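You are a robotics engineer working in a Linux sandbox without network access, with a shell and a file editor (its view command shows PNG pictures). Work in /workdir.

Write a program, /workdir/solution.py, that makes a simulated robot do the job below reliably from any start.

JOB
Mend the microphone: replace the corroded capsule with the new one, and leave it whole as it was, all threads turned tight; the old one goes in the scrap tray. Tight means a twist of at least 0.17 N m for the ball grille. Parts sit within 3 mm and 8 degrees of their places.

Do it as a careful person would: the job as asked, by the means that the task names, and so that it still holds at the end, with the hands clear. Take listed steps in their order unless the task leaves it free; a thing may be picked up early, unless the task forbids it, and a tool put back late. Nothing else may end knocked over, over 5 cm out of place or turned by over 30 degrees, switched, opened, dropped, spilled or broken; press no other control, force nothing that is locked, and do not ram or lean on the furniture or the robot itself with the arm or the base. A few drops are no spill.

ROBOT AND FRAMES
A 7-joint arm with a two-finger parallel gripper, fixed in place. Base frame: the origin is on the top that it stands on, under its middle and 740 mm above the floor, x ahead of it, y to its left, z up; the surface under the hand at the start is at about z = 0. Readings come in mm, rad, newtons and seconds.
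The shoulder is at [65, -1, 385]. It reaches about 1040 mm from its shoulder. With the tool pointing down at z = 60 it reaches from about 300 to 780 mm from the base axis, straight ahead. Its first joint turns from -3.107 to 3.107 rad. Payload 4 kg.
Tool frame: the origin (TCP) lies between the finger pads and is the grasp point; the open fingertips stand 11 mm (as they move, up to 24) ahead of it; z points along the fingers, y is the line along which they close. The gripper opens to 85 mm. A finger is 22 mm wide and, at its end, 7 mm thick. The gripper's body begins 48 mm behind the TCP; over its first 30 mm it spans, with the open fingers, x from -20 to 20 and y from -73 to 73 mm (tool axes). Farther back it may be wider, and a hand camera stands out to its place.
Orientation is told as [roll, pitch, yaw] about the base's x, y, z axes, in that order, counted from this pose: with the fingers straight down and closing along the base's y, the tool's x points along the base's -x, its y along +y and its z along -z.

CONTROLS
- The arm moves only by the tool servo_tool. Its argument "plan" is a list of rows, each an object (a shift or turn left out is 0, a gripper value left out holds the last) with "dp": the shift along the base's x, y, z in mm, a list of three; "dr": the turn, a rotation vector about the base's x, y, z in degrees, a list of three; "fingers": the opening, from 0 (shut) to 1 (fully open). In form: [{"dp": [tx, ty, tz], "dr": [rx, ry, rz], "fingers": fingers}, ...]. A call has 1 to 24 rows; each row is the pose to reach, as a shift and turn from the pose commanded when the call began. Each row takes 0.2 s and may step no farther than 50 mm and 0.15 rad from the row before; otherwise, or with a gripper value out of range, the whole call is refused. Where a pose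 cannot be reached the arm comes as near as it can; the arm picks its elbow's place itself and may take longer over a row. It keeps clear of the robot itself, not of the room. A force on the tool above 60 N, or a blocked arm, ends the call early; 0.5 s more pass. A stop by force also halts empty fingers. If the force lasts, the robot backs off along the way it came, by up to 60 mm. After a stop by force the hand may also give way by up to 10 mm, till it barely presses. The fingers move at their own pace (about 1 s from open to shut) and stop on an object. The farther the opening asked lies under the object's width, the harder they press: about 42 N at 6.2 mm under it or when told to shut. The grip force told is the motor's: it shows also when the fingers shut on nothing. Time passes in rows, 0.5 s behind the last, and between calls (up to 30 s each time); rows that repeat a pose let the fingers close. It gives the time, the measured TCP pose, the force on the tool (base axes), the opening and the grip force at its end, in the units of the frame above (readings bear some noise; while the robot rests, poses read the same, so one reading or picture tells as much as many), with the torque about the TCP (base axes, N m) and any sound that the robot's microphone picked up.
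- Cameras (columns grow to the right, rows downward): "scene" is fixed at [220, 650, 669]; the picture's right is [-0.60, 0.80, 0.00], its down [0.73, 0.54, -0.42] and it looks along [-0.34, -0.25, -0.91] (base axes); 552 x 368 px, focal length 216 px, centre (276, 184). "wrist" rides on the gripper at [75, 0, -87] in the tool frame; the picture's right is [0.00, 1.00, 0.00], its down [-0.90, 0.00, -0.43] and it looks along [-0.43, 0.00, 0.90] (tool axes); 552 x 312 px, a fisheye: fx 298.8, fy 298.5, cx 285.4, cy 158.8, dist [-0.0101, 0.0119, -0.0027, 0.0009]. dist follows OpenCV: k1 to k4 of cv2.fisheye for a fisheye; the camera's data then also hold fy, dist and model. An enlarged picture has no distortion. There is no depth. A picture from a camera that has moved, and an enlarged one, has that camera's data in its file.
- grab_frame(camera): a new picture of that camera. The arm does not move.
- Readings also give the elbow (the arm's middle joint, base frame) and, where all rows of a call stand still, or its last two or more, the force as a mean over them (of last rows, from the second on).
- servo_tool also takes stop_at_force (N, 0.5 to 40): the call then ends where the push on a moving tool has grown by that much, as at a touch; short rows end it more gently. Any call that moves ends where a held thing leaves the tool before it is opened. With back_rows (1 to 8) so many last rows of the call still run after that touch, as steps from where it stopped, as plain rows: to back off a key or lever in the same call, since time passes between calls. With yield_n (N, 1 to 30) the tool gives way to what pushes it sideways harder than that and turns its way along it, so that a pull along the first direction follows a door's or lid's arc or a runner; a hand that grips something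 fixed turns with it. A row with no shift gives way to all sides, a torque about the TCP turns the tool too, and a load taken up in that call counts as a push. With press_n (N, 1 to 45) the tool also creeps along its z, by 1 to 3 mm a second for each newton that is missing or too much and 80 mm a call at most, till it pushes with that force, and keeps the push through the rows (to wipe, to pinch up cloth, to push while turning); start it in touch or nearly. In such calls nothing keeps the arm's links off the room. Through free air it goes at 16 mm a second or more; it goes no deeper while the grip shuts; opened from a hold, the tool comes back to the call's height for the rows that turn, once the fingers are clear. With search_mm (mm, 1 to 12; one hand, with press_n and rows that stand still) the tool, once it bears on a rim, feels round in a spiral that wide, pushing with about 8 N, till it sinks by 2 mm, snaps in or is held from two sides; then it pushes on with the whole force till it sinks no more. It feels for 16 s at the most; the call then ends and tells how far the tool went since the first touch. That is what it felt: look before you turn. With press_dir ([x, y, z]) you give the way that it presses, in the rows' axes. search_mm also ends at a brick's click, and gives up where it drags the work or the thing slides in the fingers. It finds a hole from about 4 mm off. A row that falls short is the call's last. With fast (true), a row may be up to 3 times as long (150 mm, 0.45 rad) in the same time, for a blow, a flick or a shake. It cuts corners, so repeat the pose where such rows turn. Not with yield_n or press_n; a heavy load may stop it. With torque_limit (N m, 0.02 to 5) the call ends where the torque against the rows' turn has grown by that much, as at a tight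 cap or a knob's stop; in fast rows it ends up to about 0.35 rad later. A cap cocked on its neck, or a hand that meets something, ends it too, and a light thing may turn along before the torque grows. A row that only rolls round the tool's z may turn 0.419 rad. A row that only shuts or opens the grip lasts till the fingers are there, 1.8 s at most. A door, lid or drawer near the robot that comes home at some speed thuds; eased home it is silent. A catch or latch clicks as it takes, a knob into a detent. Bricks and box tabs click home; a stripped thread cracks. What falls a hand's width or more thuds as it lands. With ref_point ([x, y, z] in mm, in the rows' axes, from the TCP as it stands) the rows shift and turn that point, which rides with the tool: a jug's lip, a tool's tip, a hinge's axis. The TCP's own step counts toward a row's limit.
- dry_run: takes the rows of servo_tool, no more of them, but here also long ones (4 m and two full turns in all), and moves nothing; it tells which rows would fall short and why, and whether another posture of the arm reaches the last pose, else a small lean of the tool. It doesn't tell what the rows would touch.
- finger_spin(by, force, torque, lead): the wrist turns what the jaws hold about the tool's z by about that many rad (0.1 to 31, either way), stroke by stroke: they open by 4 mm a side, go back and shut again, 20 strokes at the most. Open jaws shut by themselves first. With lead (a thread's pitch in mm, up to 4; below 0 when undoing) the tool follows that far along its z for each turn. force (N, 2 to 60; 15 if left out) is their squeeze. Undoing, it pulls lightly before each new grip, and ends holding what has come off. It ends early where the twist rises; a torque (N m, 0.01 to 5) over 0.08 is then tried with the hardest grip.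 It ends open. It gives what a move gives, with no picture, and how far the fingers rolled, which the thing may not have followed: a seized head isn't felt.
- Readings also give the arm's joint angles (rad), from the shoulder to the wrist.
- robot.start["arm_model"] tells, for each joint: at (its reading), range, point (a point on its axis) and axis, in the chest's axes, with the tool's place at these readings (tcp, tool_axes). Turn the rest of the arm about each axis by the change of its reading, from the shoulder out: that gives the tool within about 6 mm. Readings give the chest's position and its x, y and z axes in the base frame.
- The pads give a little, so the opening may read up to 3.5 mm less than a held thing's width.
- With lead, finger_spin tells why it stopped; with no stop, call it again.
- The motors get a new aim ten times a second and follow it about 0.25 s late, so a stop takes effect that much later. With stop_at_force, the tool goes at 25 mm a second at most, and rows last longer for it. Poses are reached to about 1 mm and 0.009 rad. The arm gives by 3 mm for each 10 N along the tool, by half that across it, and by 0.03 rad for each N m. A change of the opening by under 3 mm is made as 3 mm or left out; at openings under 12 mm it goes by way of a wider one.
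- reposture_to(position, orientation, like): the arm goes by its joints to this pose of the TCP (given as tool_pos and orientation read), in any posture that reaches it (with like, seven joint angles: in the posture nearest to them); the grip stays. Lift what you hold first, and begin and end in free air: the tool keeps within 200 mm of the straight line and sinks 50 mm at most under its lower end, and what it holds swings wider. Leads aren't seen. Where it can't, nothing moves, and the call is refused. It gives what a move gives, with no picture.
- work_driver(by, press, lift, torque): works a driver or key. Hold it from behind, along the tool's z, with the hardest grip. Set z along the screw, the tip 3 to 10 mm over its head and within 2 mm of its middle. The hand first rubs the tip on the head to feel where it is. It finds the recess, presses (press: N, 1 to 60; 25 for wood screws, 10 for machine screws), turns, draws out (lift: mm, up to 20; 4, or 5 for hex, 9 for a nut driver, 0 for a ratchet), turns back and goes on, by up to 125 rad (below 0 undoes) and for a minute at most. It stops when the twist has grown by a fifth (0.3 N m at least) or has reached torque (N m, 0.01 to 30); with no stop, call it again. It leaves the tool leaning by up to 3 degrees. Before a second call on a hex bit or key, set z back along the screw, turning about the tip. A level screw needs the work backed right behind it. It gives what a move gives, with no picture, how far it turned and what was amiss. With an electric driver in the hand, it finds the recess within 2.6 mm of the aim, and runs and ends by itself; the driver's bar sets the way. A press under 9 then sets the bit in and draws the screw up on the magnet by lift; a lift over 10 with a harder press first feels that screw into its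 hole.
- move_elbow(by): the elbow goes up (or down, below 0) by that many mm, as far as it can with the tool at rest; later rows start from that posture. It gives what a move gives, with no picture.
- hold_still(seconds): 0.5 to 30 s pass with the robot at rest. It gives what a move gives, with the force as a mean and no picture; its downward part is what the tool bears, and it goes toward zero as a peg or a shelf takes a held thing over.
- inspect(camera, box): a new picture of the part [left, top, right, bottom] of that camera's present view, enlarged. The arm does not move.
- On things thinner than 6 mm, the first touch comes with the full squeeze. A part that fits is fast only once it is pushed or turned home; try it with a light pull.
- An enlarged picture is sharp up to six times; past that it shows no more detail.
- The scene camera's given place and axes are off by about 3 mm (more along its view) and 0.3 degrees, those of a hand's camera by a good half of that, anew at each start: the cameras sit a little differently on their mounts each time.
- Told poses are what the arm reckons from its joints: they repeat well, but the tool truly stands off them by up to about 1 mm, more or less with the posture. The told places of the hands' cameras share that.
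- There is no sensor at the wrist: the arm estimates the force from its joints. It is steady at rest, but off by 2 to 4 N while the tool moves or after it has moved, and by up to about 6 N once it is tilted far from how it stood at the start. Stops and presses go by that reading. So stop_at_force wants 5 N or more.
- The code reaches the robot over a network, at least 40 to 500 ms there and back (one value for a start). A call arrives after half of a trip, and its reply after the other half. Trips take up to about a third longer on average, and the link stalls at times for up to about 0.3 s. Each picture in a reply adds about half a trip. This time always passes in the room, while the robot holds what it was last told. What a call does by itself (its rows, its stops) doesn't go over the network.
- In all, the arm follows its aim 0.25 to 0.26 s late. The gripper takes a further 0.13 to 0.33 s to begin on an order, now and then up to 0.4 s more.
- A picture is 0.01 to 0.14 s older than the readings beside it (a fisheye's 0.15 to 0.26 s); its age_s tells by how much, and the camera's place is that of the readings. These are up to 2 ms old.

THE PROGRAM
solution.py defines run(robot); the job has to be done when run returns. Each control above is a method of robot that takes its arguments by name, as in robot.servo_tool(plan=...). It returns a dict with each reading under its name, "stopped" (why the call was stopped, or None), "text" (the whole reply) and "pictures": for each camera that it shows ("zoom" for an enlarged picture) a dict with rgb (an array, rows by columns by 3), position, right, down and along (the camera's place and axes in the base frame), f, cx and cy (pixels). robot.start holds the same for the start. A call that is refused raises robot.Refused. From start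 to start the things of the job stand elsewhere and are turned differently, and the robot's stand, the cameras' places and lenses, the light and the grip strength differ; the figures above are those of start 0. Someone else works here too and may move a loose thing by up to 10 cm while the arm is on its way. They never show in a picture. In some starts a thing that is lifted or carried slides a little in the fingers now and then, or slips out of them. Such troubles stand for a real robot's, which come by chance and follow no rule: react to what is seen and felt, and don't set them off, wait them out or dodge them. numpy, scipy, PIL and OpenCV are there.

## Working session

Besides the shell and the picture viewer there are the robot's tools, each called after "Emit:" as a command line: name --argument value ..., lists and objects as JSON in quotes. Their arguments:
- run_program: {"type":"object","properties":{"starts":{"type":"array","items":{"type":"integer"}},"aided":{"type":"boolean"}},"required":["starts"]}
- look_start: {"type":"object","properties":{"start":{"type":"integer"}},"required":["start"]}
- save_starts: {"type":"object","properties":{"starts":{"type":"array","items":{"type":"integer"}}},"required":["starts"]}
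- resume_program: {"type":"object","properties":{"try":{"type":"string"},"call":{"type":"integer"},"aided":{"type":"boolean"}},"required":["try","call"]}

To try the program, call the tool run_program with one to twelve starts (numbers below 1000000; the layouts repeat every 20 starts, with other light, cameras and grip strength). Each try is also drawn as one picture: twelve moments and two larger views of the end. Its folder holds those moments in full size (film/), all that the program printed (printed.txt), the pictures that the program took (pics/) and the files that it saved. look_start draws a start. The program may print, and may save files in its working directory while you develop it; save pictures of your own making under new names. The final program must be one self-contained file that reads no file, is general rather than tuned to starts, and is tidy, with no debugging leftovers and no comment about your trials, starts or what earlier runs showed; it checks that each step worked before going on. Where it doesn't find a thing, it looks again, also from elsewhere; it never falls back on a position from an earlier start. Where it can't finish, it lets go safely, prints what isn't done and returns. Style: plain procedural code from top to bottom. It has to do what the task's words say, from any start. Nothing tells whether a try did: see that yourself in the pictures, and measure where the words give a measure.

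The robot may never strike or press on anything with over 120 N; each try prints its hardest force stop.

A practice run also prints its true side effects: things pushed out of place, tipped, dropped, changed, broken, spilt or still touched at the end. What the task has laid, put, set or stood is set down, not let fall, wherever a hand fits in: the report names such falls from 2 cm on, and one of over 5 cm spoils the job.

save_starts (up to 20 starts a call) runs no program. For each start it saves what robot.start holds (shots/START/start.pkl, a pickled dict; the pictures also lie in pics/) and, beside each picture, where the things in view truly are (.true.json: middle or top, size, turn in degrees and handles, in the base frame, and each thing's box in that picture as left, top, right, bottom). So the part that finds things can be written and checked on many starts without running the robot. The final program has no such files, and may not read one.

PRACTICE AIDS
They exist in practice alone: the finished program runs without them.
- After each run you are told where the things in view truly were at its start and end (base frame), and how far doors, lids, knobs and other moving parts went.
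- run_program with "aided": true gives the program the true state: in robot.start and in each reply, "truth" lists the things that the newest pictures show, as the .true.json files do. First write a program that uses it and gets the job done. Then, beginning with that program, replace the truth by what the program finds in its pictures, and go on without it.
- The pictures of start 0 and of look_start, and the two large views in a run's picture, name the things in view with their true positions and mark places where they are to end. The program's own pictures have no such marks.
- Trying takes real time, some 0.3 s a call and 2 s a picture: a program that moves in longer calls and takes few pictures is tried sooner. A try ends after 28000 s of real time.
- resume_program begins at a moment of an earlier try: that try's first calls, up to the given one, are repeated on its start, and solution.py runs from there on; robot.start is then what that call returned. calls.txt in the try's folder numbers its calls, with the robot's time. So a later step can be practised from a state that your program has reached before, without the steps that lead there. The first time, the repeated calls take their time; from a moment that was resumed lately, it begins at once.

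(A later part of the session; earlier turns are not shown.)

View /tmp/v.png

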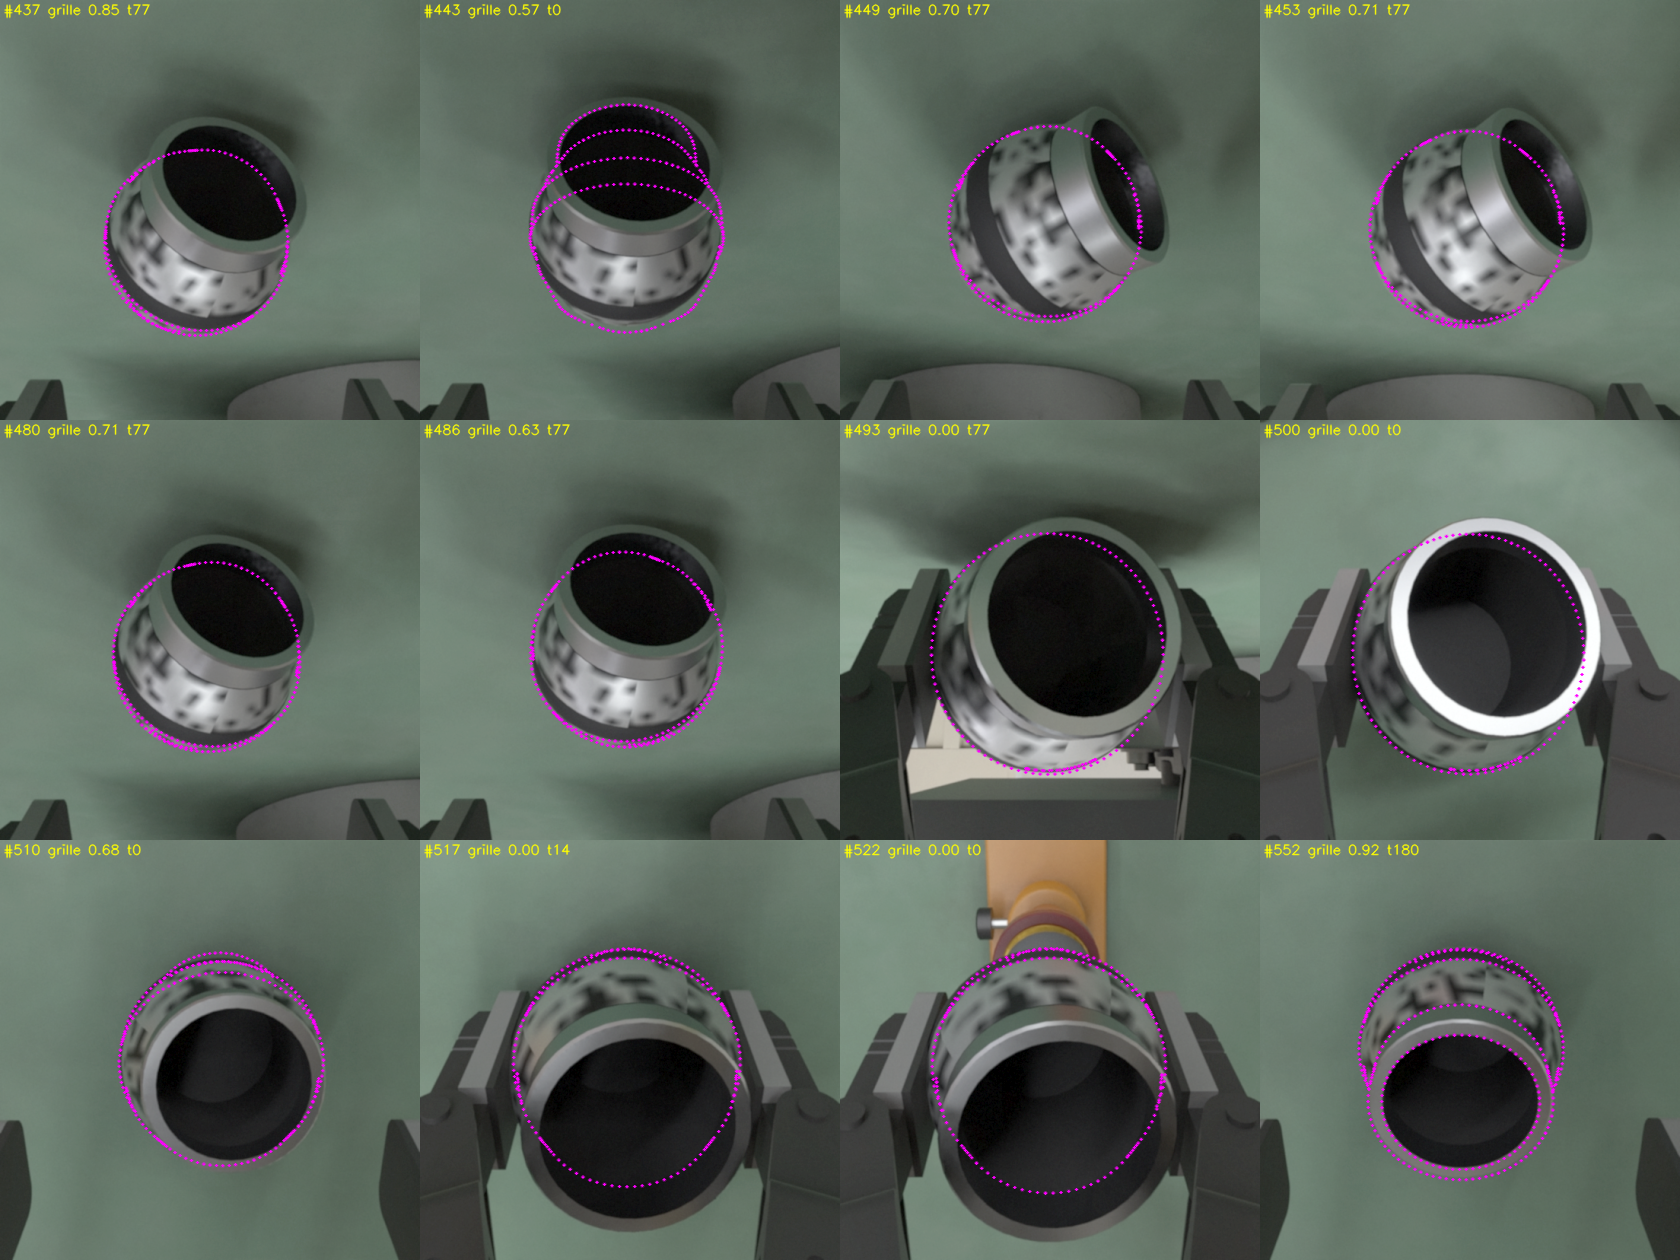

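```bash
cd /workdir; wc -l p1.py p2.py p3.py p4.py p9.py; cat mk.sh; cat p1.py
```

```text
  222 p1.py
  204 p2.py
  593 p3.py
  729 p4.py
   76 p9.py
 1824 total
cd /workdir
cat p1.py p2.py p3.py p4.py > core.py
if [ "$1" = final ]; then cp core.py solution.py; else cat core.py p9.py $1 > solution.py; fi
python3 -c "import ast;ast.parse(open('/workdir/solution.py').read())"
"""Replace a vocal microphone's capsule and close the microphone again.

Lengths are in mm and angles in degrees, in the base frame unless said otherwise.
A part's pose is its middle and its axis, the unit vector toward its top end.
The hand's attitude is a heading (where its camera side points) and a lean
(about the closing line; above 0 the hand's body leans to the camera side).
"""
from types import SimpleNamespace

import cv2
import numpy as np
from scipy import ndimage
from scipy.optimize import least_squares
from scipy.spatial.transform import Rotation

UP = np.array([0.0, 0.0, 1.0])
TOOL_DOWN = np.diag([-1.0, 1.0, -1.0])
SHOULDER = np.array([60.0, 0.0, 385.0])
LINKS = (420.8, 314.3, 310.0)   # upper arm, forearm, and from the wrist to the TCP
WRIST_REACH = 712.0             # from the shoulder to the wrist, short of a straight elbow
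WORKING = (0.5, 1.32, 1.32)     # shoulder, elbow and wrist angles (rad): the hand down, over the table
STANDING = (0.0, 0.5, 1.2)      # the same with the whole arm raised
MAST_BEARING = 124.0            # of the robot's own mast, from the shoulder
ARM_RADIUS = 70.0               # round the arm's middle line, a margin included

# A shelf hangs over the back of the bench, on braces that slope down to the wall.
BENCH_DEPTH = 880.0             # from the bench's front edge to the wall
SHELF_DEPTH = 220.0
SHELF_HEIGHT = 700.0
BRACE_HEIGHT = 560.0

# Colours as log(red/green), log(blue/green) and log brightness less the mat's: mean, spread.
COLOURS = {
    "mat": ((0.0, 0.0, -0.2), (0.06, 0.06, 0.7)),
    "foam": ((0.2, 0.17, -0.5), (0.08, 0.08, 0.5)),
    "black": ((0.18, 0.15, -1.1), (0.11, 0.11, 0.45)),
    "steel": ((0.2, 0.15, 0.2), (0.1, 0.1, 0.6)),
    "mesh": ((0.2, 0.15, -0.1), (0.1, 0.1, 0.8)),
    "blue": ((-0.25, 0.7, -0.35), (0.3, 0.25, 0.6)),
    "rust": ((0.55, -0.25, -0.4), (0.2, 0.25, 0.7)),
    "olive": ((0.25, -0.3, -0.6), (0.17, 0.25, 0.7)),
    "brass": ((0.5, -0.9, 0.0), (0.2, 0.5, 0.8)),
    "maroon": ((0.85, 0.15, -0.6), (0.35, 0.15, 0.7)),
}
MAIN_COLOURS = {"new capsule": "blue", "old capsule": "rust", "filter": "foam", "grille": "mesh", "socket": "brass"}


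def capsule_profile(shell, band, face):
    return [(0, -18.5, "black", 0), (7.9, -18.5, "black", 1), (8.9, -17.5, "black", 0),
            (8.9, -6.6, shell, 0), (11.9, -6.6, shell, 1), (11.9, -2.5, band, 1), (11.9, 8.4, shell, 1),
            (11.9, 17.3, face, 1), (10.9, 18.5, face, 1), (0, 18.5, None, 0)]


# The parts are turned bodies. A profile lists (radius, height over the middle, colour of the
# surface from there on, whether a line shows there) from the bottom up.
PROFILES = {
    "new capsule": capsule_profile("steel", "blue", "steel"),
    "old capsule": capsule_profile("olive", "rust", "rust"),
    "filter": [(0, -12, "black", 0), (12.5, -12, "foam", 1), (16.1, -12, "foam", 0),
               (16.1, 9.2, "foam", 0), (14.3, 11.8, "foam", 0), (0, 11.8, None, 0)],
    "grille": [(0, -27, "black", 0), (17.5, -27, "steel", 1), (20.5, -27, "steel", 0),
               (20.5, -18, "mesh", 1), (23.5, -11, "mesh", 0), (25.3, -3.5, "black", 0),
               (26, -3.5, "black", 1), (26, 4.2, "black", 1), (25.3, 4.2, "mesh", 0),
               (23.5, 11, "mesh", 0), (18.5, 20, "mesh", 0), (10, 25, "mesh", 0), (0, 27, None, 0)],
    "socket": [(0, -10, "maroon", 0), (20.5, -10, "maroon", 0), (20.5, -5.7, "maroon", 0),
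               (19.8, -5, "maroon", 0), (16.5, -5, "brass", 0), (16.5, -0.5, "brass", 1),
               (16, 0, "brass", 0), (9.7, 0, "black", 1), (0, 0, None, 0)],
}

# How each part is gripped: its width, how far under that the fingers are sent, the point of its
# axis that is taken, how far that lies ahead of the TCP, and its tilt when it lies on its side.
CAPSULE_GRIP = SimpleNamespace(width=24.0, squeeze=85.0, point=4.5, ahead=15.0, lying=90.0)
GRIPS = {
    "new capsule": CAPSULE_GRIP,
    "old capsule": CAPSULE_GRIP,
    "filter": SimpleNamespace(width=32.2, squeeze=1.7, point=2.0, ahead=12.0, lying=90.0),
    "grille": SimpleNamespace(width=52.0, squeeze=85.0, point=0.0, ahead=2.0, lying=77.0),
}

# The height of each part's middle in the microphone as it stands in its holder.
SEATS = {"socket": 124.0, "old capsule": 131.0, "new capsule": 131.0, "filter": 143.0, "grille": 145.0}

THREAD_PITCH = 1.0
TIGHTEN_TO = 0.45       # N m, well over the 0.17 asked for
SURVEY_HEIGHT = 330.0
CELL = 2.5              # of the maps of the table
MAP_REACH = 500.0       # from the microphone to the maps' edges
ATTEMPTS = 40
TIME_LIMIT = 2400.0     # seconds


class Unfinished(Exception):
    """The job cannot go on."""


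class Setback(Exception):
    """A step went wrong in a way that a new attempt may mend."""


# ---------------------------------------------------------------- geometry

def unit(v):
    return v / np.linalg.norm(v, axis=-1, keepdims=True)


def level(heading):
    return np.array([np.cos(np.radians(heading)), np.sin(np.radians(heading)), 0.0])


def heading_of(v):
    return float(np.degrees(np.arctan2(v[1], v[0])))


def tilt_of(axis):
    return float(np.degrees(np.arccos(np.clip(axis[2], -1, 1))))


def axis_at(heading, tilt):
    return level(heading) * np.sin(np.radians(tilt)) + UP * np.cos(np.radians(tilt))


def wrap(angle):
    return (angle + 180.0) % 360.0 - 180.0


def flat(p):
    return np.array([p[0], p[1], 0.0])


def axes_around(axis):
    """Rows: two directions across the axis, and the axis."""
    across = unit(np.cross(axis, UP if abs(axis[2]) < 0.7 else [1.0, 0.0, 0.0]))
    return np.array([across, np.cross(axis, across), axis])


def project(picture, points):
    d = np.asarray(points) - picture["position"]
    x, y, z = d @ picture["right"], d @ picture["down"], d @ picture["along"]
    if picture.get("model") == "fisheye":
        off = np.hypot(x, y) + 1e-9
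        angle = np.arctan2(off, z)
        scale = angle * np.polyval([*picture["dist"][::-1], 1.0], angle ** 2) / off
    else:
        scale = 1.0 / np.maximum(z, 1e-3)
    return np.stack([picture["cx"] + picture["f"] * x * scale,
                     picture["cy"] + picture.get("fy", picture["f"]) * y * scale], -1)


def sample(image, pixels):
    """The image's values at these pixels, and which of them lie inside it."""
    height, width = image.shape[:2]
    u, v = pixels[..., 0], pixels[..., 1]
    inside = (u >= 0) & (u <= width - 1) & (v >= 0) & (v <= height - 1)
    count = u.size
    grid = np.zeros((-(-count // 1024) * 1024, 2), np.float32)
    grid[:count] = np.clip(pixels.reshape(-1, 2), -1, 2000)
    values = cv2.remap(image, grid.reshape(-1, 1024, 2), None, cv2.INTER_LINEAR,
                       borderMode=cv2.BORDER_REPLICATE)
    return values.reshape(len(grid), -1)[:count].reshape(u.shape + image.shape[2:]), inside


# ---------------------------------------------------------------- the parts' shapes

def corners(name):
    return np.array([row[:2] for row in PROFILES[name]], float)


def seated_top(name):
    return SEATS[name] + corners(name)[-1, 1]


def size_of(name):
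    return float(np.linalg.norm(corners(name), axis=1).max())


def rest_height(name, axis):
    """How high the middle lies when the part touches the table with its axis so."""
    r, h = corners(name).T
    return float(np.max(r * np.hypot(axis[0], axis[1]) - h * axis[2]))


def in_sight(name, points, eye):
    """Which points of the part its own body does not hide (all in the part's axes)."""
    r, h = corners(name).T
    steps = np.array([0.7, 1.5, 2.5, 4, 6, 9, 13, 18, 24, 32])
    ray = points[:, None] + unit(eye - points)[:, None] * steps[:, None]
    radius = np.interp(ray[..., 2], h + 1e-6 * np.arange(len(h)), r, left=0, right=0)
    return ~np.any(np.hypot(ray[..., 0], ray[..., 1]) < radius - 0.1, axis=1)


def ring(radius, height, angles):
    return np.stack(np.broadcast_arrays(radius * np.cos(angles), radius * np.sin(angles), height), -1)


def facing(start, end, points, eye):
    """Whether the surface between two profile corners faces the eye at these points."""
    normal = (unit(points * [1, 1, 0]) * (end[1] - start[1]) + UP * (start[0] - end[0]))
    return np.sum(normal * (eye - points), axis=1) > 0


def outline(name, eye):
    """Points and tangents of the lines that the part shows to the eye, in its own axes."""
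    profile, shape = PROFILES[name], corners(name)
    points, tangents = [], []
    for i in range(1, len(shape) - 1):
        angles = np.linspace(0, 2 * np.pi, int(shape[i, 0] * 4), endpoint=False)
        circle = ring(*shape[i], angles)
        below, above = facing(shape[i - 1], shape[i], circle, eye), facing(shape[i], shape[i + 1], circle, eye)
        shows = (below | above) if profile[i][3] else (below != above)
        points.append(circle[shows])
        tangents.append(ring(1.0, 0.0, angles[shows] + np.pi / 2))
        (r0, h0), (r1, h1) = shape[i], shape[i + 1]
        if h1 - h0 > 2:
            t = np.linspace(0.1, 0.9, int((h1 - h0) / 1.5))
            cosine = (r0 + (r1 - r0) / (h1 - h0) * (eye[2] - h0)) / (np.hypot(eye[0], eye[1]) + 1e-9)
            for side in (-1, 1) if abs(cosine) < 1 else ():
                angle = np.arctan2(eye[1], eye[0]) + side * np.arccos(cosine)
                points.append(ring(r0 + (r1 - r0) * t, h0 + (h1 - h0) * t, angle))
                tangents.append(np.tile(unit(ring(r1 - r0, h1 - h0, angle)), (len(t), 1)))
    points, tangents = np.concatenate(points), np.concatenate(tangents)
    seen = in_sight(name, points, eye)
    return points[seen], tangents[seen]
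```

```bash
cd /workdir; cat p2.py
```

```text
def skin(name, eye):
    """Points of each colour that the part shows to the eye, and points just outside its outline."""
    profile, shape = PROFILES[name], corners(name)
    patches, rim = {}, []
    for start, end, row in zip(shape[:-1], shape[1:], profile):
        length = np.linalg.norm(end - start)
        count = int(length / 2.5)
        for t in (np.arange(count) + 0.5) / max(count, 1):
            radius, height = start + t * (end - start)
            circle = ring(radius, height, np.linspace(0, 2 * np.pi, int(radius * 1.3) + 2, endpoint=False) + t)
            outward = (unit(circle * [1, 1, 0]) * (end[1] - start[1]) + UP * (start[0] - end[0])) / length
            circle = circle[np.sum(outward * unit(eye - circle), axis=1) > 0.3]
            patches.setdefault(row[2], []).append(circle[in_sight(name, circle, eye)])
        rim.append(ring(*end, np.linspace(0, 2 * np.pi, 32, endpoint=False)))
    patches = {colour: np.concatenate(points) for colour, points in patches.items()}
    view = axes_around(unit(eye))
    rim = np.concatenate(rim) - eye
    rim = eye - rim * (np.linalg.norm(eye) / (rim @ view[2]))[:, None]
    around = ring(1.0, 0.0, np.linspace(0, 2 * np.pi, 36, endpoint=False)) @ view
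    edge = np.max(rim @ around.T, axis=0)
    cosines = np.maximum(around @ around.T, 1e-3)
    outside = around * (np.min(edge / cosines, axis=1) + 2.5)[:, None]
    return {colour: points for colour, points in patches.items() if len(points) >= 5}, outside


# ---------------------------------------------------------------- reading pictures

def prepare(picture):
    """Adds 'tint': each pixel's colour in the terms of COLOURS, so whatever the light."""
    blur = max(0.6, picture["f"] / 1100.0)
    log = np.log(cv2.GaussianBlur(picture["rgb"].astype(np.float32), (0, 0), blur) + 6.0)
    tint = np.dstack([log[..., 0] - log[..., 1], log[..., 2] - log[..., 1], log.mean(axis=2)])
    pixels = tint[::3, ::3].reshape(-1, 3)
    mat = np.array([-0.19, -0.18, np.median(pixels[:, 2])])
    for radius in (0.14, 0.08, 0.05):
        green = pixels[np.linalg.norm(pixels[:, :2] - mat[:2], axis=1) < radius]
        if len(green) > 200:
            mat = np.median(green, axis=0)
    picture["tint"] = (tint - mat).astype(np.float32)
    return picture


def likeness(tint, colour):
    """From 0 to 1, how well the tints go with a colour, or with what the parts stand before."""
    if colour == "ground":
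        return np.maximum(likeness(tint, "mat"), np.clip((tint[..., 0] - 0.33) / 0.12, 0, 1))
    mean, spread = np.array(COLOURS[colour], np.float32)
    return 1.0 / (1.0 + (np.sum(((tint - mean) / spread) ** 2, axis=-1) / 4.0) ** 2)


def colour_match(name, picture, middles, axis, alone=False):
    """From 0 to 1 for each of these nearby places, how like the part the picture looks there: in
    all its colours and the ground around it, or alone in the most telling colour that shows."""
    axes = axes_around(axis)
    patches, outside = skin(name, axes @ (picture["position"] - middles.mean(axis=0)))
    areas = [*patches.items(), ("ground", outside)]
    if alone:
        areas = [max(patches.items(), key=lambda patch: (patch[0] == MAIN_COLOURS[name], len(patch[1])))]
    total, weights = 0.0, 0.0
    for colour, points in areas:
        tint, inside = sample(picture["tint"], project(picture, middles[:, None] + points @ axes))
        weight = weights if colour == "ground" else np.sqrt(len(points))
        total = total + weight * np.mean(likeness(tint, colour) * inside, axis=1)
        weights += weight
    return total / weights


def edge_strength(picture, pixels, normals, half):
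    """From 0 to 1, how strongly the picture changes across these pixels."""
    a, inside = sample(picture["tint"], pixels + normals * half)
    b, _ = sample(picture["tint"], pixels - normals * half)
    contrast = np.linalg.norm((a - b) * [2.5, 2.5, 1.0], axis=-1)
    return inside * contrast / (contrast + 0.15)


def drawn(name, picture, middle, axis):
    """The part's lines at a pose: points from its middle, their pixels and normals, pixels per mm."""
    axes = axes_around(axis)
    points, tangents = outline(name, axes @ (picture["position"] - middle))
    points, tangents = points @ axes, tangents @ axes
    pixels = project(picture, middle + points)
    along = unit(project(picture, middle + points + 0.1 * tangents) - pixels)
    scale = np.linalg.norm(project(picture, middle + picture["right"]) - project(picture, middle))
    return points, pixels, along[:, ::-1] * [1, -1], scale


def edge_match(name, picture, middles, axis):
    """From 0 to 1 for each of these nearby places, how well the part's lines meet edges."""
    points, _, normals, scale = drawn(name, picture, middles.mean(axis=0), axis)
    pixels = project(picture, middles[:, None] + points)
    return edge_strength(picture, pixels, normals, max(1.0, 0.35 * scale)).mean(axis=1)


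def fit_edges(name, picture, middle, axis, frame, slack):
    """Draws the part's lines onto the picture's edges. slack tells how far it may shift along
    (mm) and turn about (degrees) each of the frame's columns. Returns its pose, the share of
    the lines that lie on edges, and whether that and its colour show it to be the part."""
    slack = np.concatenate([slack[:3], np.radians(slack[3:])])
    moved, share = np.zeros(6), 0.0
    for reach in (1.6, 1.6, 1.0, 1.0, 0.6, 0.6, 0.45):
        points, pixels, normals, scale = drawn(name, picture, middle, axis)
        offsets = np.linspace(-1, 1, 25) * max(reach, 1.5 / scale)
        strength = edge_strength(picture, pixels[:, None] + normals[:, None] * offsets[:, None] * scale,
                                 normals[:, None], max(0.8, 0.15 * scale))
        votes = strength * np.exp(-0.5 * (offsets / offsets[-1]) ** 2)
        votes = np.maximum(votes - 0.85 * votes.max(axis=1, keepdims=True), 0) * (
            np.abs(offsets - offsets[votes.argmax(axis=1)][:, None]) < 0.4) + 1e-12
        miss = votes @ offsets / votes.sum(axis=1)
        trust = np.clip((strength.max(axis=1) - 0.2) / 0.3, 0, 1)
        motions = [np.tile(d, (len(points), 1)) for d in frame.T] + [np.cross(d, points) for d in frame.T]
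        slopes = np.stack([np.sum((project(picture, middle + points + 0.01 * m) - pixels) * normals, axis=1)
                           for m in motions], 1) / (0.01 * scale)
        step = np.zeros(6)
        for _ in range(4):
            weight = trust / (1 + ((miss - slopes @ step) / (0.35 * reach)) ** 2) ** 2 / 0.6 ** 2
            step = np.linalg.solve(slopes.T @ (slopes * weight[:, None]) + np.diag(slack ** -2.0),
                                   slopes.T @ (weight * miss) - moved / slack ** 2)
        share = float(np.mean((trust > 0.5) & (np.abs(miss - slopes @ step) < 0.22)))
        moved += step
        middle = middle + frame @ step[:3]
        axis = Rotation.from_rotvec(frame @ step[3:]).apply(axis)
    found = share > 0.55 and colour_match(name, picture, middle[None], axis, alone=True)[0] > 0.35
    return SimpleNamespace(middle=middle, axis=axis, share=share, found=found)


def grid_around(middle, first, second, reach, step):
    ticks = np.arange(-reach, reach + 1e-6, step)
    return middle + (ticks[:, None, None] * first + ticks[None, :, None] * second).reshape(-1, 3)


def level_grid(middle, reach, step):
    return grid_around(middle, level(0), level(90), reach, step)


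def resting_axes(name, step):
    """The ways in which the part can rest on something flat."""
    tilts = (GRIPS[name].lying, 110.0, 145.0) if name == "grille" else (GRIPS[name].lying,)
    return [UP, -UP] + [axis_at(h, tilt) for tilt in tilts for h in np.arange(0.0, 360.0, step)]


def recognise(name, picture, guesses, slack):
    """The best fit among the guesses, each a level grid of middles with an axis, or None."""
    rough = []
    for middles, axis in guesses:
        score = colour_match(name, picture, middles, axis) + 0.5 * edge_match(name, picture, middles, axis)
        rough.append((score.max(), middles[score.argmax()], axis))
    best, best_score = None, 0.0
    for _, middle, axis in sorted(rough, key=lambda entry: -entry[0])[:8]:
        middles = level_grid(middle, 3.0, 0.5)
        middle = middles[edge_match(name, picture, middles, axis).argmax()]
        fit = fit_edges(name, picture, middle, axis, np.eye(3), slack)
        length = len(drawn(name, picture, fit.middle, fit.axis)[0]) / (8.0 * corners(name)[:, 0].max())
        score = (colour_match(name, picture, fit.middle[None], fit.axis)[0]
                 + fit.share + 0.25 * length * (2 * fit.share - 1))
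        if fit.found and score > best_score:
            best, best_score = fit, score
    return best


def top_view(picture, around, reach, height):
    """The picture's tints on a level square of cells, which cells it shows, and their places."""
    places = level_grid(flat(around) + UP * height, reach, CELL)
    places = places.reshape(int(np.sqrt(len(places))), -1, 3)
    tint, inside = sample(picture["tint"], project(picture, places))
    return tint, inside & ((places - picture["position"]) @ picture["along"] > 0), places


def blobs(mask, places):
    """Each patch of the mask as its cells, its rectangle's middle, long side and short side."""
    labels, count = ndimage.label(ndimage.binary_closing(mask, iterations=2))
    for label in np.flatnonzero(np.bincount(labels.ravel(), minlength=count + 1)[1:] > 150) + 1:
        cells = labels == label
        middle, sides, _ = cv2.minAreaRect(places[cells][:, :2].astype(np.float32))
        yield cells, flat(middle), max(sides), min(sides)


def is_orange(tint):
    return (tint[..., 0] > 0.38) & (tint[..., 0] < 0.95) & (tint[..., 1] < -0.13)


def spot_holders(picture):
    """Places of orange plates that lie on the mat; those drawn on the leaflet lie on paper."""
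    tint, inside, places = top_view(picture, SHOULDER, 950.0, 10.0)
    mat = likeness(tint, "mat") > 0.5
    found = []
    for cells, middle, long, short in blobs(inside & is_orange(tint), places):
        away = ndimage.distance_transform_edt(~cells) * CELL
        on_mat = np.mean(mat[(away > 8) & (away < 25) & inside])
        if 50 < long < 190 and 30 < short < 130 and on_mat > 0.4 and reach_of(middle) > 250:
            found.append((on_mat - abs(long - 115) / 300 - abs(short - 65) / 300, middle))
    return found


def spot_tray(picture, around):
    """The scrap tray's middle and outline, if the picture shows it whole."""
    tint, inside, places = top_view(picture, around, MAP_REACH, 16.0)
    red = inside & (tint[..., 0] > 0.5) & (tint[..., 1] > -0.1)
    for cells, middle, long, short in blobs(red, places):
        if abs(long - 110) < 16 and abs(short - 85) < 16 and cells.sum() * CELL ** 2 > 0.6 * long * short:
            box = cv2.boxPoints(cv2.minAreaRect(places[cells][:, :2].astype(np.float32)))
            return SimpleNamespace(middle=middle, box=box)
    return None
```

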